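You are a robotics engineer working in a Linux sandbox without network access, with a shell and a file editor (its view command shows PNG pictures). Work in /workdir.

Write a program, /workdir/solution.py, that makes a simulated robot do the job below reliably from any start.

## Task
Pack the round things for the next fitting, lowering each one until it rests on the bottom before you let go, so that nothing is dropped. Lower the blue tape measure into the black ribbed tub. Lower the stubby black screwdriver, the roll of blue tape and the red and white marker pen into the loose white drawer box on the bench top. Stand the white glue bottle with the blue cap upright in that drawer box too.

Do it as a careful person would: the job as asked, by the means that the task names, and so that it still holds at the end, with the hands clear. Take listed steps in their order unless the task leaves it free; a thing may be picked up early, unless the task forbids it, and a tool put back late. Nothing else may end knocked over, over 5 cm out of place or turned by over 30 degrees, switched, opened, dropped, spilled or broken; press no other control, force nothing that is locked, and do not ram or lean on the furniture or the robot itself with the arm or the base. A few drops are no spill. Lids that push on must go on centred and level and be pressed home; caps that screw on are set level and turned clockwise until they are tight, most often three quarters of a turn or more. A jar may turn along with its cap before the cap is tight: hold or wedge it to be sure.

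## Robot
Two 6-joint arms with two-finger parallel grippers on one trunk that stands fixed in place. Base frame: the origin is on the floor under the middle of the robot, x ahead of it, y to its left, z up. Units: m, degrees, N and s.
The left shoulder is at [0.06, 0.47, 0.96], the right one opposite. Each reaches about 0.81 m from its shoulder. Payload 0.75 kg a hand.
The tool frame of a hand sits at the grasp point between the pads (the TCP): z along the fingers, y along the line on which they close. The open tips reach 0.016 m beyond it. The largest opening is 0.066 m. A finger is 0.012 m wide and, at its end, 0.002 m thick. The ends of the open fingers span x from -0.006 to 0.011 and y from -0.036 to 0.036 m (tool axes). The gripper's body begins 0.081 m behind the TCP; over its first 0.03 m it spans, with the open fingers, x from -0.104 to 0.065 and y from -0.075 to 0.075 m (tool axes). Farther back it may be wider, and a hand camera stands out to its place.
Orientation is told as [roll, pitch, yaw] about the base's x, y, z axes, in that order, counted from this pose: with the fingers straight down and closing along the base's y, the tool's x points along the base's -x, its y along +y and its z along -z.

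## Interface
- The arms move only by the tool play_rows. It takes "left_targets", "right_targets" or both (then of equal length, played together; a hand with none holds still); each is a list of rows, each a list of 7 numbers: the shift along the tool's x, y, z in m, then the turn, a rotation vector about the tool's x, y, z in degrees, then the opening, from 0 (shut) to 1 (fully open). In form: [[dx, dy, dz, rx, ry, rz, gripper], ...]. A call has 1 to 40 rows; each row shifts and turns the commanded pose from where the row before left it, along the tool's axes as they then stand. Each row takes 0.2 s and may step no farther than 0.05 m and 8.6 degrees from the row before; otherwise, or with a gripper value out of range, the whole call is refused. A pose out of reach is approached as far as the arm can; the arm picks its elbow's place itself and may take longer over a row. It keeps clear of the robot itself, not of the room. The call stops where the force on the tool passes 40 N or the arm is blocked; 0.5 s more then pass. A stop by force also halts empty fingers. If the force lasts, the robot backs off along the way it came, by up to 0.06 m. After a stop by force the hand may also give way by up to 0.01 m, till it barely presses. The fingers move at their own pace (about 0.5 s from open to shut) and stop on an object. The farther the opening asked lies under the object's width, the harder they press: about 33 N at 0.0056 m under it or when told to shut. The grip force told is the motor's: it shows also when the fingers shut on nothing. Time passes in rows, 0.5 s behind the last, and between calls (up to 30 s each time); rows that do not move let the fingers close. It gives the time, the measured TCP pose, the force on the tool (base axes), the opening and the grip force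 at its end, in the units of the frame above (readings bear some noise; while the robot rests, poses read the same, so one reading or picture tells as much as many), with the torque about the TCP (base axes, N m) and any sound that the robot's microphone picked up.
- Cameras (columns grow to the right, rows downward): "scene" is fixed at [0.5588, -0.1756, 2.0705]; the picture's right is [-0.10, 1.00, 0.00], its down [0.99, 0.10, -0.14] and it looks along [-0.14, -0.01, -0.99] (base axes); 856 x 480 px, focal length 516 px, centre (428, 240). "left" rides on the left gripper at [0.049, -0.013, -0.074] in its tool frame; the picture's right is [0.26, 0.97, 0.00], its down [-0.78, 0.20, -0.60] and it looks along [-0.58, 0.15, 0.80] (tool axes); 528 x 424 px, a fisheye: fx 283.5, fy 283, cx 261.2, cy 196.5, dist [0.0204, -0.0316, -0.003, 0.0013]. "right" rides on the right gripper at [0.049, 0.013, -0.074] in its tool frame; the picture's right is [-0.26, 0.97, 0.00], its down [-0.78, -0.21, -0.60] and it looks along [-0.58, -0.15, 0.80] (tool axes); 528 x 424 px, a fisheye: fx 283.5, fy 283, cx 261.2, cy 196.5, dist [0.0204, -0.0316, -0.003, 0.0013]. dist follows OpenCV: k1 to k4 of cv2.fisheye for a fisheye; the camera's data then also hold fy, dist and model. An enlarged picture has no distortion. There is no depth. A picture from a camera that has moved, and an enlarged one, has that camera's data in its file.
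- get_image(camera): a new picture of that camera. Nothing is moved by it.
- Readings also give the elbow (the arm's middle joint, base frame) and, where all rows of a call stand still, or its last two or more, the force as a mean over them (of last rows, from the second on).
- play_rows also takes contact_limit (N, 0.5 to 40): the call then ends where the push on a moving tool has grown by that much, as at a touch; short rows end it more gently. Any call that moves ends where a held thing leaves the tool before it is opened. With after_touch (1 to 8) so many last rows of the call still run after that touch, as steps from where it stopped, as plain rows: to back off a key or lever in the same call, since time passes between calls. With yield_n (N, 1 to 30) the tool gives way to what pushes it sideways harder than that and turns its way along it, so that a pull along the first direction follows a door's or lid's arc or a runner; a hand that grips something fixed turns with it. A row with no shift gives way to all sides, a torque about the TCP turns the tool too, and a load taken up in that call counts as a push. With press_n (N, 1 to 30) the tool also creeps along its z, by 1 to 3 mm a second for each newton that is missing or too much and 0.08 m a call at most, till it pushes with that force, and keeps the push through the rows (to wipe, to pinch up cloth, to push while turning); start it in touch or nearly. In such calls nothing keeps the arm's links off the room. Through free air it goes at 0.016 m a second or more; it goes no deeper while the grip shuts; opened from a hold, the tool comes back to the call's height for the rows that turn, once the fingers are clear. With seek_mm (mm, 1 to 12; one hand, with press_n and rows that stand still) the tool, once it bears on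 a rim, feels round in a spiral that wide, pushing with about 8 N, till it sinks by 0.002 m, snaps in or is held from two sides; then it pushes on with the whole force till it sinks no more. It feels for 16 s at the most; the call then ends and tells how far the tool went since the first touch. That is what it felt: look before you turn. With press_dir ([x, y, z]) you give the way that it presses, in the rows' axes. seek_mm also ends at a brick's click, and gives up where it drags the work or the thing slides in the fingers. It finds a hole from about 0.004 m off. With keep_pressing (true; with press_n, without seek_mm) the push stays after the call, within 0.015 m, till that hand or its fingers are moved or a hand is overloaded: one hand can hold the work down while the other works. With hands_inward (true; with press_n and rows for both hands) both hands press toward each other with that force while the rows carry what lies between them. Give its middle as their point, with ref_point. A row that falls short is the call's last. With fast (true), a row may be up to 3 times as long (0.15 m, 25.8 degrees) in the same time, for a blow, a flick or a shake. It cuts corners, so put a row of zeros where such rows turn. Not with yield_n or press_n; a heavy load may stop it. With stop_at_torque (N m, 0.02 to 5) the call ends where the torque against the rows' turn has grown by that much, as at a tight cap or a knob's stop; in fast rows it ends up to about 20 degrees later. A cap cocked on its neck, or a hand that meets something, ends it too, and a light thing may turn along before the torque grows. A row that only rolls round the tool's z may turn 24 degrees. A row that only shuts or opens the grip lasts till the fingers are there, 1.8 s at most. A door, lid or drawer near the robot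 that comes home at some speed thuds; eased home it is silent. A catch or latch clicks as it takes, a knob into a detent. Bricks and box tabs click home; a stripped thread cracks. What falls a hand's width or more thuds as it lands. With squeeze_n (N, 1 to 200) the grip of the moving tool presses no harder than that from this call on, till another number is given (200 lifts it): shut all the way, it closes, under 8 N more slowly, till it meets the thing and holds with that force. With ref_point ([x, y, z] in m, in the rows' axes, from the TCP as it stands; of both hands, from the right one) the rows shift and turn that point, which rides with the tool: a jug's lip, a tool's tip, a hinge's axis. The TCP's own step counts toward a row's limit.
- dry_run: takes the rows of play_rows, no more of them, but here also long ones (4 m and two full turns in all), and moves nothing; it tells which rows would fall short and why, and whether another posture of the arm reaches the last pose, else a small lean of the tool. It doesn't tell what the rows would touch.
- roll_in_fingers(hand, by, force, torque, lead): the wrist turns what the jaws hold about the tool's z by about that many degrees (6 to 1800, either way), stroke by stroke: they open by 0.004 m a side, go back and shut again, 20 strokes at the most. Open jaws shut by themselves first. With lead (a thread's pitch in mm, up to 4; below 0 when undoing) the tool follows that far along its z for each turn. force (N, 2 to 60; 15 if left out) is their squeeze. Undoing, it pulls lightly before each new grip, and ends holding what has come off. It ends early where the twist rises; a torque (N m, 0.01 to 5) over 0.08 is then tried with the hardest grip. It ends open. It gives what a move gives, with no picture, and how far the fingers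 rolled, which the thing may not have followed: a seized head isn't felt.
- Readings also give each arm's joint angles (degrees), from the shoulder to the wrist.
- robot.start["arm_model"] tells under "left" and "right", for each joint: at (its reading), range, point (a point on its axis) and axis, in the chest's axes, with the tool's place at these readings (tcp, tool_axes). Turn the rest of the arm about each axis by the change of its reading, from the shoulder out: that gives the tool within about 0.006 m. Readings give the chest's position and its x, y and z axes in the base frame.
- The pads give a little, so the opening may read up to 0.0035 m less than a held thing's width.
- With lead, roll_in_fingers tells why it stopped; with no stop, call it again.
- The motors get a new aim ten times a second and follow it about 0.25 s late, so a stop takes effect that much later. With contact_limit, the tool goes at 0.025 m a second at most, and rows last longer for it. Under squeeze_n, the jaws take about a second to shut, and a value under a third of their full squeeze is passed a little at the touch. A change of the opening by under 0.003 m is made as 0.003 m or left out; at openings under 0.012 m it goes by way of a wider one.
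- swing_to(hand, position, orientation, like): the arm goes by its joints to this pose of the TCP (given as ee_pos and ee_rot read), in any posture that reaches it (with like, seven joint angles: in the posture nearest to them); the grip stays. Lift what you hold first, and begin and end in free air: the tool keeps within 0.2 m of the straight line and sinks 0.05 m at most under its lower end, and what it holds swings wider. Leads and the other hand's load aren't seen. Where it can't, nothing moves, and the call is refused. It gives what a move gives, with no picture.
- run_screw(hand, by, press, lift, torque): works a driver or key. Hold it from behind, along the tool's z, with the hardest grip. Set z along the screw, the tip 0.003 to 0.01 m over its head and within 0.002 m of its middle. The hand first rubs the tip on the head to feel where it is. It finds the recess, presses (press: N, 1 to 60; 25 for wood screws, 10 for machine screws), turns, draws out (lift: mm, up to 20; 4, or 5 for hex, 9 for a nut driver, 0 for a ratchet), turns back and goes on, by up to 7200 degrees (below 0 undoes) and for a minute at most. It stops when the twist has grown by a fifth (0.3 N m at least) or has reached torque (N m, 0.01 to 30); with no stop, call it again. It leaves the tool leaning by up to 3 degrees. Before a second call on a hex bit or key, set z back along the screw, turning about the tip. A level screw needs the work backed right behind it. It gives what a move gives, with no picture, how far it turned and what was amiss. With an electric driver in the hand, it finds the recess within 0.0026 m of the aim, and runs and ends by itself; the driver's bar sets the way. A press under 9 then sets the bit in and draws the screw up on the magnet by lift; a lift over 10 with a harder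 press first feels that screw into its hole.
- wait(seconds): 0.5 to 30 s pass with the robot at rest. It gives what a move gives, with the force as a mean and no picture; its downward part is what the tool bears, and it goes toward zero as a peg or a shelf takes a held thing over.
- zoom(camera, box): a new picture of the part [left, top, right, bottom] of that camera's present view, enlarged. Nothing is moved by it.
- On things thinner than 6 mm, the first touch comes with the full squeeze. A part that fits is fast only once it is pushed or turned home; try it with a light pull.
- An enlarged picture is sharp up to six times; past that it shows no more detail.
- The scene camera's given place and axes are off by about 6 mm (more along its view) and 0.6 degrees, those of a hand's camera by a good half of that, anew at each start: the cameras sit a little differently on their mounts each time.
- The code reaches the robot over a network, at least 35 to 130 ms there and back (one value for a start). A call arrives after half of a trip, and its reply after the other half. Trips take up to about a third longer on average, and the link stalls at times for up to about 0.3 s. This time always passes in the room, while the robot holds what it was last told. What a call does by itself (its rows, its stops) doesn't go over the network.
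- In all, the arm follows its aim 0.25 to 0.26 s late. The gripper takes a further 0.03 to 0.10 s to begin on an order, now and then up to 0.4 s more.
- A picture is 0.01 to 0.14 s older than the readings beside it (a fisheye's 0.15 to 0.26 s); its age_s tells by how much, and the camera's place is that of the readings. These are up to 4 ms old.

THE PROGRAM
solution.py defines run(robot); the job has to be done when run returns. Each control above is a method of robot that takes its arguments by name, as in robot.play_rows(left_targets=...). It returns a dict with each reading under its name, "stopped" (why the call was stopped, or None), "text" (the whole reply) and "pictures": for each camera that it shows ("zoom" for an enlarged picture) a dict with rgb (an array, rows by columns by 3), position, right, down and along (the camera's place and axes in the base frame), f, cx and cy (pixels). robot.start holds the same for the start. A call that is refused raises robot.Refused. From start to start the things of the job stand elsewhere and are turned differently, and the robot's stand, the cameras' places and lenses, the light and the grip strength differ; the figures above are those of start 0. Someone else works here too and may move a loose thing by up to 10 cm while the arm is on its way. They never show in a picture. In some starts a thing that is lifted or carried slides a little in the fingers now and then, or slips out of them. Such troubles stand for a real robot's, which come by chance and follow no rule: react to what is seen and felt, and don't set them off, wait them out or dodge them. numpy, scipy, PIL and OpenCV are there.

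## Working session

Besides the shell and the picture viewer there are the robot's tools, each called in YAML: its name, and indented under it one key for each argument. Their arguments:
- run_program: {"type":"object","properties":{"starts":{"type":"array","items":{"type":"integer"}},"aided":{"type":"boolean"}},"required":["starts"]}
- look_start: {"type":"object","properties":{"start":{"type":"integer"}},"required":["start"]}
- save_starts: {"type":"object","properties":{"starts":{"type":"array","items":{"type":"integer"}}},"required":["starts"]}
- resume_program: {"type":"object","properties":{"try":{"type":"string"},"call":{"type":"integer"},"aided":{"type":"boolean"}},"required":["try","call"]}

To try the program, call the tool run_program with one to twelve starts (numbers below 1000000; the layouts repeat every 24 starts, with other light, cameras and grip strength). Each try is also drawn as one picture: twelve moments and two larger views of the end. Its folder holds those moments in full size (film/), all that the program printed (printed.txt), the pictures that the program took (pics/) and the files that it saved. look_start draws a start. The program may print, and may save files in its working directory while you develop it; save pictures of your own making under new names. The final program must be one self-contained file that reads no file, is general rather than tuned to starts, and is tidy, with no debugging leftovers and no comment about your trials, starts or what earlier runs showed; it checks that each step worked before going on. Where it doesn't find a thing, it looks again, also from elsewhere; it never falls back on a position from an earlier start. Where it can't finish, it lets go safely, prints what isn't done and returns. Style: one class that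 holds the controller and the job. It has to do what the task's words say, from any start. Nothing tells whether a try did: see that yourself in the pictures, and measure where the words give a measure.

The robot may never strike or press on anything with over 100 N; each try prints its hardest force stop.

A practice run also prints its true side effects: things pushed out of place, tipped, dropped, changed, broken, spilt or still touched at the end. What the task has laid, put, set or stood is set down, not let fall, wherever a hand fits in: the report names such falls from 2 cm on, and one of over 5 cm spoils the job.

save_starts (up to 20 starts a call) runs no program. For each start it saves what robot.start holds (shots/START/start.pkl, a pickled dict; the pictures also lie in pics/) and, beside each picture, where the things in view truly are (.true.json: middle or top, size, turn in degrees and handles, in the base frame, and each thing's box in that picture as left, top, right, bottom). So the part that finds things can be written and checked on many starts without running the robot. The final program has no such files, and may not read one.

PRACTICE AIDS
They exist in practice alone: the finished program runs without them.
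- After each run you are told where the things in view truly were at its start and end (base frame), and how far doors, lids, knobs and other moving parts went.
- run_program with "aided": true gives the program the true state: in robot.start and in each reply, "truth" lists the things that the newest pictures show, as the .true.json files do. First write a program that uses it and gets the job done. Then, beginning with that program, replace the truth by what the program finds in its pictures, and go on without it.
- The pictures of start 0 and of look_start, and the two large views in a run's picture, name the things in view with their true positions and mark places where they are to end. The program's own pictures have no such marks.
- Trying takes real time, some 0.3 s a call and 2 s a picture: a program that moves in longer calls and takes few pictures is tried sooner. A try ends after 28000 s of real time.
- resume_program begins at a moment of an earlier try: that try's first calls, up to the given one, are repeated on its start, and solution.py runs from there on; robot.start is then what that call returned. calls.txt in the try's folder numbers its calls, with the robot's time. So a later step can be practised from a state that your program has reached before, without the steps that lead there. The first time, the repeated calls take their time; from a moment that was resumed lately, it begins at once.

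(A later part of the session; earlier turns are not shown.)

```bash
cd /workdir/dev; sed -n 1,290p p3_rest.py
```

```text
    def look_at(self, thing, view):
        """A close-up of the place where a thing is believed to be."""
        name = thing.name
        outline = carry(thing.pose, outline_points(name))
        middle = (outline.min(0) + outline.max(0)) / 2
        return self.close_up(view, middle, np.linalg.norm(outline - middle, axis=1).max() + 0.03, DARK in SHAPES[name].key[0])

    def is_bare(self, thing, view, share=0.3):
        """Whether the view shows bare wood over that share of where the thing is believed to be."""
        return appraise(self.look_at(thing, view), thing.name, thing.pose).bare > share

    def check_scene(self, arm, name):
        """Makes sure that all is still where it was surveyed; the named thing or container is seen from close by."""
        overhead = view_of(self.robot.get_image(camera="scene")["pictures"]["scene"])
        overhead.gain = self.scene.gain
        moved = [other for other, thing in self.things.items() if other in SHAPES and self.is_bare(thing, overhead)]
        box = self.things["box"]
        self.find_box(overhead)
        corners = lattice([-1, 1], [-1, 1], [0]) * [*BOX_HALF, 0]
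        before, now = carry(box.pose, corners), carry(self.things["box"].pose, corners)
        if np.linalg.norm(before[:, None] - now, axis=-1).min(1).max() > 0.008:
            moved.append("box")
        self.things["box"] = box
        view = self.photograph_from(arm)
        self.refine_calibration(arm, view)
        if name in SHAPES and self.is_bare(self.things[name], view, 0.2):
            moved.append(name)
        if moved:
            raise RuntimeError(f"the {moved[0]} is no longer where it was")

    # ---- calibrating

    def calibrate(self, arm):
        """Learns where the hand truly is, from pictures of the bench top taken in different postures."""
        views = [self.look_from(arm, lookout) for lookout in LOOKOUTS]
        gain = np.median([view.gain for view in views], 0)
        for view in views:
            view.gain = gain
        arm.tip_pixels = self.find_tips(arm, views)
        for search in (55, 25, 6):
            for view in views:
                view.pose = self.camera_pose(arm, view.joints)
            arm.sightings = [sighting for view in views if (sighting := self.match_grain(view, search))]
            misfit = self.fit_arm(arm)
        if len(arm.sightings) < 3 or misfit > 0.0015:
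            raise RuntimeError(f"the {arm.hand} hand's pictures don't match the bench top")
        arm.gain = gain

    def refine_calibration(self, arm, view):
        sighting = self.match_grain(view, 6)
        if sighting:
            arm.sightings.append(sighting)
            self.fit_arm(arm)
            view.pose = self.camera_pose(arm, view.joints)

    @staticmethod
    def find_tips(arm, views):
        """Pixels of the two fingertips: the corners of what stays dark in all the views."""
        brightest = np.max([cv2.GaussianBlur(view.rgb, (0, 0), 0.8).max(2) for view in views], 0)
        camera, tips = Record(**{**vars(views[0]), "pose": arm.mount}), []
        for corner in TIP_CORNERS:
            expected, beyond = project(camera, np.array([corner, corner + [0.001, -0.03 * corner[1], 0.001]]))
            left, top = (expected - 40).astype(int)
            window = brightest[top:top + 100, left:left + 80]
            dark = (window < np.percentile(window, [5, 70]).mean()).astype(np.uint8)
            _, regions, sizes, _ = cv2.connectedComponentsWithStats(dark)
            finger = np.argwhere(regions == 1 + np.argmax(sizes[1:, cv2.CC_STAT_AREA]))[:, ::-1] + [left, top]
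            tips.append(finger[np.argsort(finger @ (beyond - expected))[-3:]].mean(0))
        return Record(camera=camera, pixels=np.array(tips))

    def match_grain(self, view, search):
        """Rays of a hand camera, and the points of the bench top at which their patches of wood grain are found."""
        eye, half = view.pose[:3, 3], 28 if search > 10 else 18
        reach = int(min(0.35, 1.6 * (eye[2] - BENCH)) * 1000)
        border = half + search
        middle = ((eye[:2] - MAP_CORNER) * 1000).astype(int)
        low, high = np.maximum(middle - reach, 0), np.minimum(middle + reach, self.bench_grain.shape)
        points = map_points(0.001)[low[0]:high[0], low[1]:high[1]]
        seen, wood = grain(sample(view, points))
        known = np.pad(self.bench_grain, border)[low[0]:, low[1]:]
        believed, found = [], []
        for i, j in itertools.product(*(range(half, size - half, half) for size in seen.shape)):
            patch = np.s_[i - half:i + half, j - half:j + half]
            if wood[patch].mean() > 0.6:
                scores = cv2.matchTemplate(known[i:i + 2 * border, j:j + 2 * border], seen[patch], cv2.TM_CCORR_NORMED)
                _, top, _, (column, row) = cv2.minMaxLoc(scores)
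                if top > 0.2 and 0 < min(row, column) and max(row, column) < 2 * search:
                    slopes = scores[row - 1:row + 2, column], scores[row, column - 1:column + 2]
                    fraction = [(a - c) / (2 * (a - 2 * b + c) - 1e-9) for a, b, c in slopes]
                    believed.append(points[i, j])
                    found.append(points[i, j, :2] + (np.array([row, column]) + fraction - search) / 1000)
        if len(found) < 20:
            return None
        believed, found = np.array(believed), np.array(found)
        agree = cv2.findHomography(believed[:, :2], found, cv2.RANSAC, 0.003 if search > 10 else 0.0012)[1].ravel() > 0
        if agree.sum() < max(20, 0.4 * len(agree)):
            return None
        return Record(joints=view.joints, rays=(believed[agree] - eye) @ view.pose[:3, :3], points=found[agree])

    def fit_arm(self, arm):
        """Fits the errors of joints, camera mount, shoulder and scale to all sightings; gives the typical misfit."""
        spread = np.array([0.02, 0.01, 0.01, 0.05, 0.05, 0.05] + [0.005] * 3 + [0.006] * 3 + [0.015, 0.015, 0.002, 0.007])

        def adopt(errors):
            arm.errors, e = errors, errors * spread
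            arm.offsets = e[:6]
            eye = arm.mount[:3, 3]
            arm.mount_error = pose_from(eye + e[6:9], Rotation.from_rotvec(e[9:12]).as_matrix()) @ shift(*-eye)
            arm.true = Record(shoulder=arm.read.shoulder + e[12:15], links=arm.read.links * (1 + e[15]))

        def misses():
            cameras = self.camera_pose(arm, np.reshape([sighting.joints for sighting in arm.sightings], (-1, 6)))
            for camera, sighting in zip(cameras, arm.sightings):
                rays = sighting.rays @ camera[:3, :3].T
                yield (camera[:2, 3] + rays[:, :2] * (BENCH - camera[2, 3]) / rays[:, 2:] - sighting.points).ravel()

        def residuals(errors):
            adopt(errors)
            arm.tip_pixels.camera.pose = arm.mount_error @ arm.mount
            tips = project(arm.tip_pixels.camera, TIP_CORNERS) - arm.tip_pixels.pixels
            bench = [2 * np.arcsinh(miss / 0.001) / np.sqrt(len(miss)) * 3 for miss in misses()]
            return np.concatenate([errors, np.arcsinh(tips.ravel() / 2) * 2, *bench])

        adopt(least_squares(residuals, arm.errors).x)
        return np.median([np.median(np.abs(miss)) for miss in misses()] or [np.inf])

    # ---- moving

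    def read_tool(self, hand):
        """The tool's pose as the motors read it."""
        rotation = Rotation.from_euler("xyz", self.reading[f"{hand}_ee_rot"], degrees=True).as_matrix()
        return pose_from(self.reading[f"{hand}_ee_pos"], rotation) @ pointing_down()

    def joints(self, arm):
        return inverse(arm.read, self.read_tool(arm.hand))

    def tool(self, arm):
        """The tool's true pose."""
        return forward(arm.true, self.joints(arm) + arm.offsets)

    def play(self, arm, commands, openings, **options):
        """Sends the hand through the commanded poses, one a row."""
        steps = np.linalg.inv(np.concatenate([[arm.command], commands[:-1]])) @ commands
        rows = np.column_stack([steps[:, :3, 3], Rotation.from_matrix(steps[:, :3, :3]).as_rotvec(degrees=True),
                                np.broadcast_to(openings, len(steps)) / FULL_OPENING])
        for first in range(0, len(rows), 40):
            self.reading = self.robot.play_rows(**{f"{arm.hand}_targets": rows[first:first + 40].tolist()}, **options)
            arm.command = commands[first:first + 40][-1]
            if stop := self.reading["stopped"]:
                arm.command, arm.adrift = self.read_tool(arm.hand), True
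                self.reading = self.robot.wait(seconds=1)
                self.check_hold(arm)
                raise RuntimeError(stop)
        self.check_hold(arm)

    def anchor(self, arm):
        """Rows count from the commanded pose, which is unknown at first and after a stop. This sets it, in free air."""
        hand, now = arm.hand, self.reading
        arm.command = self.read_tool(hand)
        self.reading = self.robot.swing_to(hand=hand, position=now[f"{hand}_ee_pos"], orientation=now[f"{hand}_ee_rot"],
                                           like=now[f"{hand}_joint angles"])
        arm.adrift = False

    def move(self, arm, goal, pace, extra_lead=0):
        """Goes the direct way to a true tool pose by at most pace a row, leading each joint by as much as it trails.

        Gives the angles by which the joints have missed.
        """
        path = inverse(arm.true, sweep(arm.true, self.tool(arm), goal)) - arm.offsets
        commands = [inverse(arm.read, arm.command)]
        lead = commands[0] - self.joints(arm)
        for joints, step in zip(path[1:], np.diff(path, axis=0)):
            lead = lead + np.clip(trailing(joints, step) + extra_lead - lead, -10 * np.abs(step), 10 * np.abs(step))
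            commands.append(joints + lead)
        poses = forward(arm.read, commands)
        turns = Rotation.from_matrix((np.linalg.inv(poses[:-1]) @ poses[1:])[:, :3, :3]).magnitude()
        rows = np.maximum(np.linalg.norm(np.diff(poses[:, :3, 3], axis=0), axis=1) / pace, turns / (7 * DEG))
        progress = np.concatenate([[0], np.cumsum(rows + 1e-6)])
        ticks = np.linspace(0, progress[-1], int(progress[-1]) + 2)[1:].tolist() + [progress[-1]]
        rows = np.stack([np.interp(ticks, progress, angles) for angles in np.transpose(commands)], 1)
        self.play(arm, forward(arm.read, rows), arm.opening)
        return path[-1] - self.joints(arm)

    def descend(self, arm, goal, heights):
        """Comes straight down to these heights over the goal, making up at each for the miss at the one before."""
        extra_lead = np.zeros(6)
        for height in heights:
            extra_lead += 0.7 * self.move(arm, shift(z=height) @ goal, SLOW if height > 0.02 else CREEP, extra_lead)
            miss = (self.tool(arm) - shift(z=height) @ goal)[:3, 3]
            if miss[2] > 0.009 or np.linalg.norm(miss[:2]) > 0.006 + 0.1 * height:
                raise RuntimeError(f"something is in the way of the {arm.hand} hand")

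    def travel(self, arm, goal, opening=None):
        """Goes up, across and down to a pose, at the lowest height that clears everything."""
        start, terrain, options = self.tool(arm), self.terrain(), []
        body = self.body_points(arm.held, max(opening or 0, self.reading[f"{arm.hand}_width"]))
        for height in np.arange(0.88, 1.19, 0.015):
            up, over = (shift(z=max(height - pose[2, 3], 0)) @ pose for pose in (start, goal))
            across = sweep(arm.true, up, over)
            joints = inverse(arm.true, across)
            overreach = np.maximum(JOINT_LOW - joints, joints - JOINT_HIGH).max()
            gap = clearance(terrain, self.swept_points(arm, across, body)).min()
            options.append((max(0.03 - gap, 0) + max(overreach - 4 * DEG, 0) * 0.1, gap, up, over))
            if options[-1][0] == 0:
                break
        _, gap, up, over = min(options, key=lambda option: option[0])
        if gap < 0.008:
            raise RuntimeError(f"there is no clear way for the {arm.hand} hand")
        if up[2, 3] > start[2, 3] + 0.003:
            self.move(arm, up, MODERATE)
        if arm.adrift:
            self.anchor(arm)
        arm.opening = opening or arm.opening
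        self.move(arm, over, FAST)
        if over[2, 3] > goal[2, 3] + 0.003:
            self.move(arm, goal, MODERATE)

    def park(self, arm):
        """Withdraws the hand from the bench, out of the overhead camera's way; a held thing stays upright."""
        azimuth = -SIDE[arm.hand] * 65 * DEG
        attitude = pointing_down()
        if arm.held:
            attitude = SHAPES[arm.held.name].rests[0] @ np.linalg.inv(arm.held.pose)
            attitude = turn(2, np.pi - heading(attitude)) @ pose_from([0, 0, 0], attitude[:3, :3])
        goal = shift(*arm.true.shoulder) @ turn(2, azimuth) @ shift(0.245, 0, 0.38) @ attitude @ shift(z=arm.true.links[2])
        if np.linalg.norm((goal - self.tool(arm))[:3, 3]) > 0.05:
            self.travel(arm, goal)

    def set_opening(self, arm, opening, rows=3, **options):
        openings = np.linspace(self.reading[f"{arm.hand}_width"], opening, rows + 1)[1:].clip(0, FULL_OPENING)
        arm.opening = opening
        self.play(arm, np.array([arm.command] * (rows + 2)), np.append(openings, [opening] * 2), **options)

    def holder_of(self, name):
        return next((arm for arm in self.arms.values() if arm.held and arm.held.name == name), None)

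    def check_hold(self, arm):
        if arm.held and self.reading[f"{arm.hand}_width"] < 0.5 * arm.held.width:
            name, arm.held = arm.held.name, None
            raise RuntimeError(f"the {name} has slipped out of the fingers")

    # ---- planning

    def terrain(self, without=None):
        """Map of the heights of all that stands in the way, and of how high a point must be to keep each of the GAPS."""
        points = map_points()
        x, y = points[..., 0], points[..., 1]
        layers = [(x < PLATFORM_FRONT) * PLATFORM_TOP, self.clutter * (BENCH + CLUTTER_HEIGHT),
                  (carry(np.linalg.inv(self.bench_corner), points)[..., 1] > WALL_GAP) * 3.0]
        layers += [(np.hypot(x - arm.true.shoulder[0], y - arm.true.shoulder[1]) < 0.085) * 1.0 for arm in self.arms.values()]
        for name, thing in self.things.items():
            local = carry(np.linalg.inv(thing.pose), points)[..., :2]
            if name == "box":
                outside = self.depth_in_box(points) < 0
                for half, height in ((BOX_HALF, BOX_HEIGHT), (BOX_HALF + [BOX_RUNNER, 0], BOX_HEIGHT / 2)):
                    layers.append((np.abs(local) < half).all(-1) * outside * (BENCH + height))
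            elif name == "tub":
                radius = np.linalg.norm(local, axis=-1)
                wall = BENCH + np.interp(radius, [TUB_INNER, TUB_RIM], [TUB_FLOOR, TUB_HEIGHT])
                layers.append((radius > TUB_INNER) * (radius < TUB_RADIUS) * wall)
            elif name != without:
                for *_, part in SHAPES[name].parts:
                    part = carry(thing.pose, part)
                    layers.append(np.zeros(x.shape))
                    fill(layers[-1], (part[:, 1::-1] - MAP_CORNER[::-1]) / CELL, part[:, 2].max())
        heights = np.max(layers, 0).astype(np.float32)
        return Record(heights=heights, ceilings=np.dstack([cv2.dilate(heights, disc(gap)) + gap for gap in GAPS]))

    @staticmethod
    def body_points(held, opening):
        """Points on the hand and on its load, in the tool frame."""
        load = [carry(held.pose, outline_points(held.name))] if held else []
        return np.vstack([HAND_POINTS, *finger_points(opening), *load])

    @staticmethod
    def swept_points(arm, tools, body):
        """For each tool pose, the points of the body and of the forearm."""
        joints = inverse(arm.true, tools)
        elbow = (shift(*arm.true.shoulder) @ turn(2, joints[..., 0]) @ turn(1, joints[..., 1])
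                 @ shift(z=arm.true.links[0]) @ turn(1, joints[..., 2]))
        forearm = lattice([-0.035, 0.035], [-0.035, 0.035], np.linspace(-0.03, 0.26, 8))
        return np.concatenate([carry(tools, body), carry(elbow, forearm)], -2)

    def reach_costs(self, arm, tools, body, hover, terrain):
        """What it costs to come straight down to each tool pose, in comfort of the joints and in room for the body."""
        joints = inverse(arm.true, tools)
        costs = crowding(np.minimum(joints - JOINT_LOW, JOINT_HIGH - joints), 0, JOINT_COMFORT).sum(1)
        gaps = np.full(len(tools), GAPS[-1])
        for height in (0, hover / 2, hover):
```

```bash
cd /workdir/dev; sed -n 290,560p p3_rest.py; cat tail_dev.py; cat build.sh
```

```text
        for height in (0, hover / 2, hover):
            alive = np.flatnonzero(np.isfinite(costs) & (gaps > GAPS[0]))
            for batch in np.array_split(alive, len(alive) // 500 + 1):
                poses = lean_into_reach(arm.true, shift(z=height) @ tools[batch])
                joints = inverse(arm.true, poses)
                possible = ((joints >= JOINT_LOW) & (joints <= JOINT_HIGH)).all(1)
                gaps[batch] = np.minimum(gaps[batch], possible * clearance(terrain, self.swept_points(arm, poses, body)))
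        return costs + 2 * crowding(gaps, GAPS[1], 0.022)

    def best_pick(self, arm, grip, terrain):
        """The best tool pose and opening for taking a thing with that grip, using the thing's symmetry."""
        if self.holder_of(grip.name):
            in_hand = arm.held and np.allclose(arm.held.pose, grip.pose)
            return Record(cost=0 if in_hand else np.inf, opening=self.let_go_opening(grip), grip=grip)
        if self.things[grip.name].support == FLOOR["tub"]:                  # how it lies in there can't be seen
            return Record(cost=np.inf, opening=FULL_OPENING, grip=grip)
        thing, spins = self.things[grip.name], np.array([0] if grip.name == "tape measure" else [0, -10, 10, -20, 20])
        poses, costs = thing.pose @ turn(0, spins * DEG), (spins / 14) ** 2
        if SHAPES[grip.name].round:
            poses, costs = thing.pose @ turn(2, np.arange(36) * 10 * DEG), np.zeros(36)
        options = []
        for play, extra in ((0.022, 0), (0.014, 0.6)):
            opening = min(grip.width + play, FULL_OPENING)
            tools = poses @ np.linalg.inv(grip.pose)
            too_low = np.maximum(thing.support + 0.002 - carry(tools, np.vstack(finger_points(opening)))[..., 2].min(1), 0)
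            tools = shift(z=too_low) @ tools
            total = costs + extra + self.reach_costs(arm, tools, self.body_points(None, opening), HOVER["pick"], terrain)
            total += crowding(carry(tools, HAND_POINTS)[..., 2].min(1) - thing.support, 0.008, 0.015) + too_low / 0.005
            total[(too_low > 0.008) | (np.abs(tools[:, 2, 1]) > 0.4) | (thing.way > 0 and grip.width < 0.04)] = np.inf
            index = total.argmin()
            options.append(Record(cost=total[index], tool=tools[index], opening=opening, grip=grip))
        return min(options, key=lambda option: option.cost)

    def resting_places(self, name, destination, terrain):
        """Poses in which the thing could be left in the tub, in the box or on the bench, and their costs."""
        free = terrain.heights == 0
        if destination == "tub":
            places = carry(self.things["tub"].pose, lattice([0], [0], [TUB_FLOOR]))
        elif destination == "box":
            places = carry(self.things["box"].pose, lattice(np.arange(-18, 19) * 0.012, np.arange(-11, 12) * 0.012, [BOX_FLOOR]))
        else:
            places = lattice(np.arange(0.22, 0.56, 0.012), np.arange(-0.45, 0.5, 0.012), [BENCH])
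            places = places[self.depth_in_box(places) < 0]
            free &= self.bench_margin(map_points()) > 0
            if "tub" in self.things:
                places = places[np.linalg.norm((places - self.things["tub"].pose[:3, 3])[:, :2], axis=1) > TUB_RADIUS]
        poses = (shift(*places.T)[:, None] @ turn(2, np.arange(24) * 15 * DEG) @ SHAPES[name].rests[0]).reshape(-1, 4, 4)
        room = cv2.distanceTransform(free.astype(np.uint8), cv2.DIST_L2, 5) * CELL
        gaps = room[cells_of(carry(poses, outline_points(name)))].min(1)
        least, ample = {"tub": (0.002, 0.004), "box": (0.01, 0.03), "bench": (0.012, 0.05)}[destination]
        costs = 2 * crowding(gaps, least, ample)
        return poses[np.isfinite(costs)], costs[np.isfinite(costs)]

    def place_costs(self, arm, grip, poses, destination, terrain):
        """What it costs to set a thing that is held with that grip down at each of the poses."""
        body = self.body_points(grip, self.let_go_opening(grip))
        return self.reach_costs(arm, poses @ np.linalg.inv(grip.pose), body, HOVER[destination], terrain)

    @staticmethod
    def let_go_opening(grip):
        return min(grip.width + 0.014, FULL_OPENING)

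    def ways_to_pack(self, name):
        """The thing's resting poses in its container, and for each arm and grip the pick and the cost of each pose."""
        terrain = self.terrain(without=name)
        poses, room = self.resting_places(name, JOB[name], terrain)
        ways = []
        for arm in self.arms.values():
            for grip in grips_on(name):
                pick = self.best_pick(arm, grip, terrain)
                costs = grip.cost + room + self.place_costs(arm, grip, poses, JOB[name], terrain)
                ways.append(Record(arm=arm, grip=grip, pick=pick, costs=costs))
        return poses, ways

    def spread_of_ways(self, name):
        """The cheapest ways to pack a thing, well spread over its container: costs, poses and lowest points of each."""
        poses, ways = self.ways_to_pack(name)
        costs = np.array([way.costs + min(way.pick.cost, 2 * RELAY_COST) for way in ways])
        order = np.argsort(costs.min(0))[:np.isfinite(costs.min(0)).sum()]
        bins = np.column_stack([poses[order, :2, 3] // 0.024, heading(poses[order]) // (60 * DEG)])
        chosen = order[np.sort(np.unique(bins, axis=0, return_index=True)[1])][:120]
        points = np.zeros((len(chosen), 90, 3))
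        for row, index in enumerate(chosen):
            grip = ways[costs[:, index].argmin()].grip
            body = carry(poses[index] @ np.linalg.inv(grip.pose), self.body_points(grip, self.let_go_opening(grip)))
            points[row] = body[np.argsort(body[:, 2])[:180:2]]
        return Record(name=name, costs=costs.min(0)[chosen], poses=poses[chosen], points=points)

    def hindrance(self, name, poses):
        """For each resting pose of a thing, the least that the next two things for the same container will cost."""
        later = [other for other in self.waiting() if other != name and JOB[other] == JOB[name] and other in self.things]
        later = [spread for spread in map(self.spread_of_ways, later[:2]) if len(spread.costs)]
        if not later or not len(poses):
            return np.zeros(len(poses))
        costs = [spread.costs + 2 * crowding(gaps_to(name, poses, spread.points), 0.012, 0.028) for spread in later]
        if len(later) == 2:
            clashes = 2 * crowding(gaps_to(later[0].name, later[0].poses, later[1].points), 0.012, 0.028)
            costs[0] += np.transpose([np.minimum((costs[1] + clash).min(1), 15) for clash in clashes])
        return np.minimum(costs[0].min(1), 30)

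    def plan(self, name):
        """A move that packs the thing, or else one that lays it where it can be taken anew and packed."""
        poses, ways = self.ways_to_pack(name)
        useful = np.isfinite([way.costs for way in ways]).any(0)
        if not useful.any():
            raise RuntimeError(f"there is no room within reach for the {name}")
        hindrance = np.zeros(len(poses))
        hindrance[useful] = self.hindrance(name, poses[useful])
        for way in ways:
            index = np.argmin(way.costs + hindrance)
            way.pose, way.destination, way.onward = poses[index], JOB[name], way.costs[index] + hindrance[index]
            way.cost = way.pick.cost + way.onward
        best = min(ways, key=lambda way: way.cost)
        penalty = RELAY_COST * (1 + self.relays[name])
        promising = [way for way in ways if way.onward + penalty < best.cost]
        if promising:
            relay = self.plan_relay(name, [way for way in ways if np.isfinite(way.pick.cost)], promising)
            best = relay if relay and relay.cost + penalty < best.cost else best
        if np.isinf(best.cost):
            raise RuntimeError(f"the {name} can't be reached")
        return best

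    def plan_relay(self, name, first_ways, second_ways):
        """The best move, by one of the first ways, to a spot on the bench from which one of the second ways goes on.

        The second pick must have room to spare, as the thing won't come to lie exactly as planned. The longer the
        thing has had to wait, the less is asked.
        """
        terrain = self.terrain(without=name)
        poses, room = self.resting_places(name, "bench", terrain)
        onward = np.full(len(poses), np.inf)
        for way in sorted(second_ways, key=lambda way: way.onward)[:12]:
            body = self.body_points(None, way.pick.opening)
            costs = self.reach_costs(way.arm, poses @ np.linalg.inv(way.grip.pose), body, HOVER["pick"], terrain)
            costs[costs > 1 + 0.7 * self.delays[name]] = np.inf
            onward = np.minimum(onward, room + costs + way.onward)
        order = np.argsort(onward)[:min(np.isfinite(onward).sum(), 3000)]
        moves = []
        for way in first_ways if len(order) else []:
            costs = way.pick.cost + way.grip.cost + onward[order] + self.place_costs(way.arm, way.grip, poses[order], "bench", terrain)
            moves.append(Record(arm=way.arm, pick=way.pick, pose=poses[order[costs.argmin()]], destination="bench", cost=costs.min()))
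        return min(moves, key=lambda move: move.cost, default=None)

    def plan_retreat(self, arm):
        """A move that leaves the held thing on a free spot of the bench."""
        terrain = self.terrain()
        poses, costs = self.resting_places(arm.held.name, "bench", terrain)
        costs += self.place_costs(arm, arm.held, poses, "bench", terrain)
        pose = poses[costs.argmin()] if np.isfinite(costs).any() else arm.held.origin
        return Record(arm=arm, pose=pose, destination="bench")

    # ---- handling

    def pick_up(self, arm, pick):
        """Comes down over a thing, makes sure that it is between the fingers, grips it and lifts it."""
        name = pick.grip.name
        self.travel(arm, shift(z=HOVER["pick"]) @ pick.tool, pick.opening)
        self.check_scene(arm, name)
        self.descend(arm, pick.tool, (0.048, 0.025, 0.01, 0))
        if self.is_bare(self.things[name], self.photograph_from(arm), 0.2):
            raise RuntimeError(f"the {name} is no longer where it was")
        self.set_opening(arm, 0, rows=5, squeeze_n=SHAPES[name].squeeze)
        if abs(self.reading[f"{arm.hand}_width"] - pick.grip.width) > 0.007:
            self.set_opening(arm, pick.opening)
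            raise RuntimeError(f"the fingers haven't closed on the {name} as they should")
        arm.held = Record(**vars(pick.grip), origin=self.things.pop(name).pose)
        self.lowered.discard(name)
        self.move(arm, shift(z=0.03) @ pick.tool, SLOW)

    def put_down(self, arm, pose, destination):
        """Takes the held thing over its resting place, lowers it until it rests, lets go and draws back."""
        held, above = arm.held, HOVER[destination]
        goal = pose @ np.linalg.inv(held.pose)
        self.travel(arm, shift(z=above) @ goal)
        if self.tries[held.name] <= MOST_TRIES:                             # a thing that is given up goes by feel alone
            self.check_scene(arm, destination)
            self.descend(arm, goal, np.linspace(above, 0.03, 4)[1:])
        self.lower_until_resting(arm, goal)
        arm.held = None
        self.set_opening(arm, self.let_go_opening(held), rows=4)
        self.things[held.name] = Record(name=held.name, pose=pose, way=0, support=FLOOR[destination])
        if destination == "bench":
            self.relays[held.name] += 1
        else:
            self.lowered.add(held.name)
        self.move(arm, shift(z=0.04) @ goal, CREEP)
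        self.move(arm, shift(z=above) @ goal, MODERATE)

    def lower_until_resting(self, arm, goal):
        """Steps down until the hand no longer follows, then takes the pressure off."""
        heights = [self.tool(arm)[2, 3] - goal[2, 3]] * 2
        aim = heights[-1]
        while True:
            aim -= 0.005 if aim > 0.01 else 0.003
            self.move(arm, shift(z=aim) @ goal, CREEP)
            heights.append(self.tool(arm)[2, 3] - goal[2, 3])
            if heights[-3] - heights[-1] < 0.002 and heights[-1] - aim > (0.008 if heights[-1] > 0.004 else 0.003):
                break
            if heights[-1] < -0.012:
                raise RuntimeError(f"the {arm.held.name} doesn't come to rest")
        joints = self.joints(arm)
        slack = forward(arm.read, joints + (trailing(joints, 1) + trailing(joints, -1)) / 2)
        self.play(arm, np.array([slack] * 2), arm.opening)

    # ---- the job

    def is_packed(self, name):
        """Whether the thing has been set down in its container and is seen there, the bottle upright."""
        thing = self.things.get(name)
        return name in self.lowered and thing is not None and thing.support == FLOOR[JOB[name]] and thing.way == 0

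    def waiting(self):
        """The things that are still to be tried, in the order of the steps.

        One for which there is no way yet falls back: first behind the others of its step, which may be in its way.
        """
        names = [name for name in JOB if self.holder_of(name) or not self.is_packed(name) and self.tries[name] < MOST_TRIES]
        return sorted(names, key=lambda name: (not self.holder_of(name), STEP[name] + self.delays[name] / 4))

    def take_stock(self):
        """Withdraws the hands and surveys the bench. The first time, the arms are then calibrated."""
        for arm in self.arms.values():
            self.park(arm)
        self.survey()
        for arm in self.arms.values():
            if arm.gain is None:
                self.calibrate(arm)
                self.park(arm)

    def advance(self, name):
        """Makes the next move for one thing: into its container, or to a spot from which it can get there."""
        self.tries[name] += 1
        holder = self.holder_of(name)
        if self.tries[name] > MOST_TRIES:
            move = self.plan_retreat(holder)
        else:
            try:
                for needed in ("box", JOB[name]) + (() if holder else (name,)):
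                    if needed not in self.things:
                        self.search(needed)
                if self.is_packed(name):
                    return
                move = self.plan(name)
            except RuntimeError:
                self.delays[name] += 1
                raise
        if not holder:
            self.pick_up(move.arm, move.pick)
        self.put_down(move.arm, move.pose, move.destination)

    def run(self):
        """Packs the things in their order; after every move, and after every trouble, all is surveyed anew."""
        for _ in range(len(JOB) * (MOST_TRIES + 3)):
            try:
                self.take_stock()
                if not self.waiting():
                    break
                self.advance(self.waiting()[0])
            except (RuntimeError, self.robot.Refused) as trouble:
                print(f"Trouble: {trouble}")
        for name, container in JOB.items():
            if not self.is_packed(name):
                print(f"Not done: the {name} has not been set down in the {container}.")


def run(robot):
    Packer(robot).run()


def run(robot):
    import sys, traceback, time, copy, pickle
    sys.path.insert(0,'/workdir/dev')
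    from rec import Rec
    R=Rec(robot); P=Packer(R); marks=[]; lines=[]
    def note(*a): lines.append(f"[{len(R.log)} {P.reading.get('clock',0):.0f}s] "+' '.join(map(str,a)))
    def mark(kind,*extra):
        marks.append((len(R.log),kind,copy.deepcopy((P.arms,P.things)),np.packbits(P.clutter),P.bench_corner,dict((k,v) for k,v in P.reading.items() if k!='pictures'),extra))
    def wrap_(name,before=None,after=None):
        f=getattr(P,name)
        def g(*a,**k):
            if before: before(*a,**k)
            try: r=f(*a,**k)
            except RuntimeError as e:
                note('!!',name,e); raise
            if after: after(r,*a,**k)
            return r
        setattr(P,name,g)
    wrap_('survey',lambda *a:mark('survey'),lambda r,*a:note('survey',{n[:6]:round(float(getattr(t,'quality',0)),2) for n,t in P.things.items()}))
    wrap_('check_scene',lambda arm,name:mark('check',arm.hand,name))
    wrap_('plan',None,lambda r,name:note('plan',name,r.arm.hand,r.destination,'cost %.1f'%r.cost,'lean %.0f'%(np.arccos(-r.pick.tool[2,2])/DEG),np.round(r.pick.tool[:3,3],3),np.round(r.pose[:3,3],3)) if hasattr(r.pick,'tool') else note('plan held',name,r.destination))
    wrap_('pick_up',None,lambda r,arm,*a:note('picked',P.reading[arm.hand+'_width'],P.reading[arm.hand+'_grip_force']))
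    wrap_('put_down'); wrap_('search',lambda n:note('!! search',n)); wrap_('park'); wrap_('calibrate')
    wrap_('descend',None,lambda r,arm,goal,hs:note('descended',np.round((P.tool(arm)-shift(z=hs[-1])@goal)[:3,3]*1e3,1),P.reading[arm.hand+'_wrist_force']))
    wrap_('set_opening',lambda arm,*a,**k:mark('grip',arm.hand,a))
    wrap_('lower_until_resting',None,lambda r,arm,goal:note('rests',np.round((P.tool(arm)-goal)[:3,3]*1e3,1),P.reading[arm.hand+'_wrist_force']))
    try: P.run()
    except Exception: traceback.print_exc(file=sys.stdout)
    for i,(n,k,r) in enumerate(R.log):
        if r.get('stopped'): lines.append(f'[{i}] !! STOP '+r['stopped'][:200])
    R.save(); pickle.dump(marks,open('marks.pkl','wb')); open('notes.txt','w').write('\n'.join(lines)+'\n')
#!/bin/bash
cd /workdir/dev; cat p1_head.py p2_vision.py p3_rest.py $1 > ../solution.py; python -m py_compile ../solution.py
```

```bash
cd /workdir/dev; for f in dp.py dp3.py mc.py sm.sh rec.py off.py mk.py lg.py; do echo "=== $f"; cat $f; done; ls /workdir; ls /workdir/runs 2>/dev/null | tail -5
```

```text
=== dp.py
from mk import *
import tp
def st(run,k):
    log=pickle.load(open(f'/workdir/runs/{run}/log.pkl','rb'))[:1]
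    for p in log[0][2]['pictures'].values(): p['rgb']=cv2.imdecode(p['rgb'],1)
    marks=[m for m in pickle.load(open(f'/workdir/runs/{run}/marks.pkl','rb')) if m[1]=='survey']
    P=Packer(Replay(log)); goto(P,marks[k]); return P
def topview(P,extra=()):
    ter=P.terrain(); im=cv2.applyColorMap((np.clip((ter.heights-BENCH+0.01)/0.15,0,1)*255).astype(np.uint8),cv2.COLORMAP_VIRIDIS)[...,::-1].copy()
    for pts,col in extra:
        i,j=cells_of(pts); im[i,j]=col
    return im
if __name__=='__main__':
    P=st('014_start30',2); name='screwdriver'
    print([ (h,a.true.links,a.true.shoulder) for h,a in P.arms.items()])
    poses,ways=P.ways_to_pack(name)
    for w in ways: print(w.arm.hand[0],'lean %.0f'%tp.lean(np.linalg.inv(w.grip.pose)),'pick %.1f'%w.pick.cost,'place %.1f'%w.costs.min(),np.isfinite(w.costs).sum(),end=' | ')
    ter=P.terrain(without=name); ps,room=P.resting_places(name,'bench',ter); ex=[]
    for hand,col in (('right',(255,0,0)),('left',(255,255,255))):
        arm=P.arms[hand]; ok=np.zeros(len(ps),bool)
        for w in ways:
            if w.arm is arm and np.isfinite(w.pick.cost if hand=='right' else w.costs.min()):
                ok|=np.isfinite(P.place_costs(arm,w.grip,ps,'bench',ter))
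        ex.append((ps[ok,:3,3]+[0,0.004*(hand=='left'),0],col))
    show(cv2.resize(topview(P,ex),None,fx=1.5,fy=1.5,interpolation=cv2.INTER_NEAREST))
=== dp3.py
from dp import *
P=st('021_start43',3); name='screwdriver'; P.delays[name]=4
print(P.things[name].pose[:3,3],heading(P.things[name].pose)/DEG)
poses,ways=P.ways_to_pack(name)
for w in ways: print(w.arm.hand[0],'%.0f'%(np.arctan2(np.linalg.inv(w.grip.pose)[0,2],-np.linalg.inv(w.grip.pose)[2,2])/DEG),'pick %.1f'%w.pick.cost,'place %.1f'%w.costs.min(),end=' | ')
ter=P.terrain(without=name); ps,room=P.resting_places(name,'bench',ter); ex=[]
for hand,col in (('right',(255,0,0)),('left',(255,255,255))):
    arm=P.arms[hand]; ok=np.zeros(len(ps),bool)
    for w in ways:
        if w.arm is arm and np.isfinite(w.pick.cost if hand=='right' else w.costs.min()):
            ok|=np.isfinite(P.place_costs(arm,w.grip,ps,'bench',ter))
    ex.append((ps[ok,:3,3]+[0,0.004*(hand=='left'),0],col))
show(cv2.resize(topview(P,ex),None,fx=1.3,fy=1.3,interpolation=cv2.INTER_NEAREST))
=== mc.py
"""planner Monte Carlo on shuffled layouts"""
from tp import *
from multiprocessing import Pool
cv2.setNumThreads(1)
def shuffled(i,seed):
    P=state(i); rng=np.random.default_rng(abs(seed*100+i))
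    for name in SHAPES: shove(P,name,rng,0,(0.04 if name=='tub' else 0.1) if seed>0 else 0.002,7 if seed>0 else 0)
    return P,rng
def shove(P,name,rng,lo,hi,yaw):
    if True:
        th=P.things.pop(name); ter=P.terrain(); room=cv2.distanceTransform((ter.heights==0).astype(np.uint8),cv2.DIST_L2,5)*CELL
        for k in range(200):
            r=rng.uniform(lo,hi); a=rng.uniform(0,7); m=th.pose[:3,3]
            pose=shift(r*np.cos(a),r*np.sin(a))@shift(*m)@turn(2,rng.uniform(-yaw,yaw))@shift(*-m)@th.pose
            pts=carry(pose,outline_points(name))
            if room[cells_of(pts)].min()>0.025 and P.bench_margin(pts).min()>(0 if name=='tub' else 0.01) and P.depth_in_box(pts).max()<0 and min(np.linalg.norm((pose[:3,3]-a.true.shoulder)[:2]) for a in P.arms.values())<0.62:
                th.pose=pose; break
        P.things[name]=th
def sim2(P,rng):
    s=''; t=time.time(); worst=0
    for _ in range(30):
        waiting=P.waiting() if hasattr(P,'waiting') else [n for n in JOB if not P.is_packed(n) and P.tries[n]<2]
        if not waiting: break
        name=waiting[0]; P.tries[name]+=1
        try: p=P.plan(name)
        except RuntimeError as e:
            s+=f'|{name[:6:5]} x'
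            P.delays[name]+=1
            continue
        s+=f"|{name[:6:5]} {p.arm.hand[0]}{'>' if p.destination=='bench' else ''} {p.cost:.0f}"
        m=p.pose[:3,3]; pose=shift(*rng.normal(0,0.003,2))@shift(*m)@turn(2,rng.normal(0,3*DEG))@shift(*-m)@p.pose
        P.things[name]=Record(name=name,pose=pose,way=0,support=BENCH+{'bench':0,'tub':TUB_FLOOR,'box':BOX_FLOOR}[p.destination])
        if p.destination=='bench' and P.relays[name]==0 and rng.random()<0.5: s+='~'; shove(P,name,rng,0.06,0.1,0.3)
        if p.destination=='bench': P.relays[name]+=1
        else: P.lowered.add(name)
    return [n for n in JOB if not P.is_packed(n)],s+f' {time.time()-t:.0f}s'
def one(a):
    return a,*sim2(*shuffled(*a))
if __name__=='__main__':
    for i in range(24): state(i)
    jobs=eval(sys.argv[1]); n=0
    for a,fail,s in Pool(2).imap(one,jobs):
        n+=bool(fail)
        if fail or ' x' in s or len(jobs)<13: print(a,fail,s,flush=True)
    print('failed',n,'of',len(jobs))
=== sm.sh
#!/bin/bash
# summary of a batch: troubles, widths, touch-down heights
for d in $(ls -d /workdir/runs/$1_start* | sort -t t -k3 -V); do
python - $d <<'P'
import sys,re
d=sys.argv[1]; o=d.split('start')[-1]+':'
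for l in open(d+'/notes.txt'):
    if ' plan ' in l and 'held' not in l: o+=' |'+re.search(r'plan (.*?) (left|right)',l)[1][:6:5]+('>b' if ' bench ' in l else '')
    elif 'picked' in l: o+=' w%.1f'%(float(l.split()[3])*1e3)
    elif 'rests' in l: o+=' z'+re.search(r'rests \[(.*?)\]',l)[1].split()[2]
    elif '!!' in l and not re.search('!! (descend|check_scene|lower_until)',l): o+=' '+l.strip().replace(' !!','')[:130]
print(o)
P
done
=== rec.py
import pickle, time, traceback
class Rec:
    """dev only: proxy that logs calls and replies"""
    def __init__(s, robot):
        s._r=robot; s.start=robot.start; s.Refused=robot.Refused; s.log=[('start',{},robot.start)]
    def __getattr__(s,n):
        f=getattr(s._r,n)
        def g(**kw):
            r=f(**kw); s.log.append((n,kw,r)); return r
        return g
    def save(s):
        import cv2
        out=[]
        for n,kw,r in s.log:
            r=dict(r)
            if r.get('pictures'):
                r['pictures']={c:{**p,'rgb':cv2.imencode('.png',p['rgb'])[1]} for c,p in r['pictures'].items()}
            out.append((n,kw,r))
        pickle.dump(out,open('log.pkl','wb'))
def load(path):
    import cv2
    out=pickle.load(open(path,'rb'))
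    for n,kw,r in out:
        for p in (r.get('pictures') or {}).values():
            p['rgb']=cv2.imdecode(p['rgb'],1)
    return out
=== off.py
"""offline helpers"""
import sys,pickle,json,time,glob,os
sys.path.insert(0,'/workdir/dev')
from rec import load
SRC=''.join(open('/workdir/dev/'+f).read() for f in ('p1_head.py','p2_vision.py','p3_rest.py'))
exec(compile(SRC,'/workdir/dev/_all.py','exec')); open('/workdir/dev/_all.py','w').write(SRC)
NM={'box':'drawer box','tub':'ribbed tub','tape measure':'tape measure','screwdriver':'stubby screwdriver','tape roll':'masking tape','marker':'marker pen','glue bottle':'glue bottle'}
PAL=np.array([[255,0,255],[200,150,90],[255,255,255],[0,0,0],[0,0,255],[255,0,0]],np.uint8)
class Fake:
    def __init__(s,log):
        s.start=log[0][2]; s.z=[r for n,k,r in log if n=='zoom']; s.i=0
    def zoom(s,**k):
        s.i+=1; return s.z[(s.i-1)%len(s.z)]
def truth(i):
    return {t['name']:t for c in('left','right','scene') for t in json.load(open(f'/workdir/shots/{i}/pics/000_{c}.true.json'))['things']}
def packer(i):
    log=load(sorted(glob.glob(f'/workdir/runs/00[678]_start{i}/log.pkl'))[-1])
    return Packer(Fake(log)),log
def overlay(P,name,view=None,rad=0.1,zoom=2):
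    view=view or P.scene; th=P.things[name]
    c=carry(th.pose,outline_points(name)).mean(0)
    return over_at(P,view,c,rad,zoom,name,th.pose)
def over_at(P,view,c,rad,zoom,name=None,pose=None):
    near=P.close_up(view,c,rad,name and DARK in SHAPES[name].key[0]); size=int(rad*1000); eye=view.pose[:3,3]
    down,right=(np.mgrid[:2*size,:2*size]-size)/near.focal
    rays=np.stack([right,down,np.ones_like(down)],-1)@near.pose[:3,:3].T
    rgb=np.clip(sample(view,eye+rays),0,255).astype(np.uint8); L=PAL[near.labels]
    out=[]
    for im in (rgb,L):
        im=cv2.resize(im,None,fx=zoom,fy=zoom,interpolation=cv2.INTER_NEAREST)
        if name:
            for *_,pts in SHAPES[name].parts:
                h=cv2.convexHull(np.round((project(near,carry(pose,pts))+.5)*zoom-.5).astype(np.int32)); cv2.polylines(im,[h],True,(0,255,0),1)
        out.append(im)
    return out
def grid(ims,n):
    ims=ims+[ims[0]*0]*(-len(ims)%n)
    return np.vstack([np.hstack(ims[k:k+n]) for k in range(0,len(ims),n)])
def show(im,name='l'): cv2.imwrite(f'/workdir/viz/{name}.png',im[...,::-1])
def calibrated(i):
    """Packer with survey and calibration from the log; cached. Returns P, views by hand"""
    P,log=packer(i); P.survey(); views={}
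    f=f'/workdir/dev/cache/cal{i}.pkl'
    imgs={h:[r for n,k,r in log if n=='get_image' and k['camera']==h] for h in SIDE}
    for h,arm in P.arms.items():
        it=iter(imgs[h]); P.robot.get_image=lambda camera: next(it)
    if os.path.exists(f): P.arms=pickle.load(open(f,'rb'))
    else:
        tr=P.travel; P.travel=lambda *a,**k:None
        for h,arm in P.arms.items():
            it=iter(imgs[h]); P.robot.get_image=lambda camera: next(it); P.calibrate(arm)
        del P.travel; os.makedirs('/workdir/dev/cache',exist_ok=True); pickle.dump(P.arms,open(f,'wb'))
    for h,arm in P.arms.items():
        it=iter(imgs[h]); P.robot.get_image=lambda camera: next(it)
        views[h]=[P.photograph_from(arm) for _ in imgs[h]]
    return P,views
def to_scene(P,T):
    ns=[n for n in ('box','tape roll','marker','glue bottle','screwdriver') if n in P.things and np.linalg.norm(P.things[n].pose[:2,3]-T[NM[n]]['centre'][:2])<0.04]
    A=np.array([P.things[n].pose[:2,3] for n in ns]); B=np.array([T[NM[n]]['centre'][:2] for n in ns])
    M,_=cv2.estimateAffinePartial2D(B,A,method=cv2.LMEDS)
    return lambda n: shift(*(M@[*T[NM[n]]['centre'][:2],1]),BENCH)@turn(2,T[NM[n]]['yaw']*DEG+np.arctan2(M[1,0],M[0,0]))
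=== mk.py
"""replay helpers for tail_dev logs"""
from off import *
np.set_printoptions(suppress=True,linewidth=200,precision=3)
class Replay:
    def __init__(s,log): s.log=log; s.start=log[0][2]; s.i=0
    def nxt(s,n,cam=None):
        while not (s.log[s.i][0]==n and (cam is None or s.log[s.i][1].get('camera')==cam)): s.i+=1
        s.i+=1; return s.log[s.i-1][2]
    def zoom(s,**k): return s.nxt('zoom')
    def get_image(s,camera): return s.nxt('get_image',camera)
def opened(run):
    log=load(f'/workdir/runs/{run}/log.pkl'); marks=pickle.load(open(f'/workdir/runs/{run}/marks.pkl','rb'))
    P=Packer(Replay(log)); P.robot.i=0; P.survey()
    return P,log,marks
def goto(P,m):
    P.robot.i=m[0]; P.arms,P.things=pickle.loads(pickle.dumps(m[2])); P.clutter=np.unpackbits(m[3])[:P.clutter.size].reshape(P.clutter.shape)>0; P.bench_corner=m[4]; P.reading=m[5]
def true_at(log,i):
    t=log[i][2].get('truth'); 
    t=t['things'] if isinstance(t,dict) else t
    return {x['name']:x for x in t or []}
def track(run):
    log=pickle.load(open(f'/workdir/runs/{run}/log.pkl','rb')); last={}
    for i in range(len(log)):
        if not log[i][2].get('pictures'): continue
        for n,x in true_at(log,i).items():
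            if n in last and np.linalg.norm(np.subtract(x['centre'],last[n][1]['centre']))>0.004 and x['centre'][2]<0.92 and 'cap' not in n:
                if last[n][1]['centre'][2]<0.92: print(run,last[n][0],i,n,last[n][1]['centre'],last[n][1].get('yaw'),'->',x['centre'],x.get('yaw'),x.get('tilt'))
            last[n]=(i,x)
if __name__=='__main__':
    for r in sys.argv[1:]: track(r)
=== lg.py
from off import *
import off
def dump(run,a,b):
    log=load(f'/workdir/runs/{run}/log.pkl'); P=Packer(Record(start=log[0][2]))
    cmd={h:P.arms[h].command for h in SIDE}
    for i,(n,k,r) in enumerate(log):
        if n=='play_rows':
            h='left' if 'left_targets' in k else 'right'; P.reading=r
            for row in k[h+'_targets']: cmd[h]=cmd[h]@pose_from(row[:3],Rotation.from_rotvec(row[3:6],degrees=True).as_matrix())
            t=P.read_tool(h)
            if a<=i<=b: print(i,h[0],len(k[h+'_targets']),'pos',np.round(t[:3,3]*1e3,1),'cmd-',np.round((cmd[h]-t)[:3,3]*1e3,1),'dq',np.round((inverse(P.arms[h].read,cmd[h])-P.joints(P.arms[h]))/DEG,1),'F',r[h+'_wrist_force'],'w',r[h+'_width'],r['stopped'] or '')
            if r['stopped']: cmd[h]=t
        else:
            if n=='swing_to': cmd[k['hand']]=pose_from(k['position'],Rotation.from_euler('xyz',k['orientation'],degrees=True).as_matrix())@pointing_down()
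            if a<=i<=b and n!='zoom': print(i,n,k.get('camera',''))
if __name__=='__main__':
    np.set_printoptions(suppress=True,linewidth=200); dump(sys.argv[1],int(sys.argv[2]),int(sys.argv[3]))
__pycache__
dev
pics
runs
shots
solution.py
start0
viz
021_start24
021_start25
021_start30
021_start43
021_start44
```

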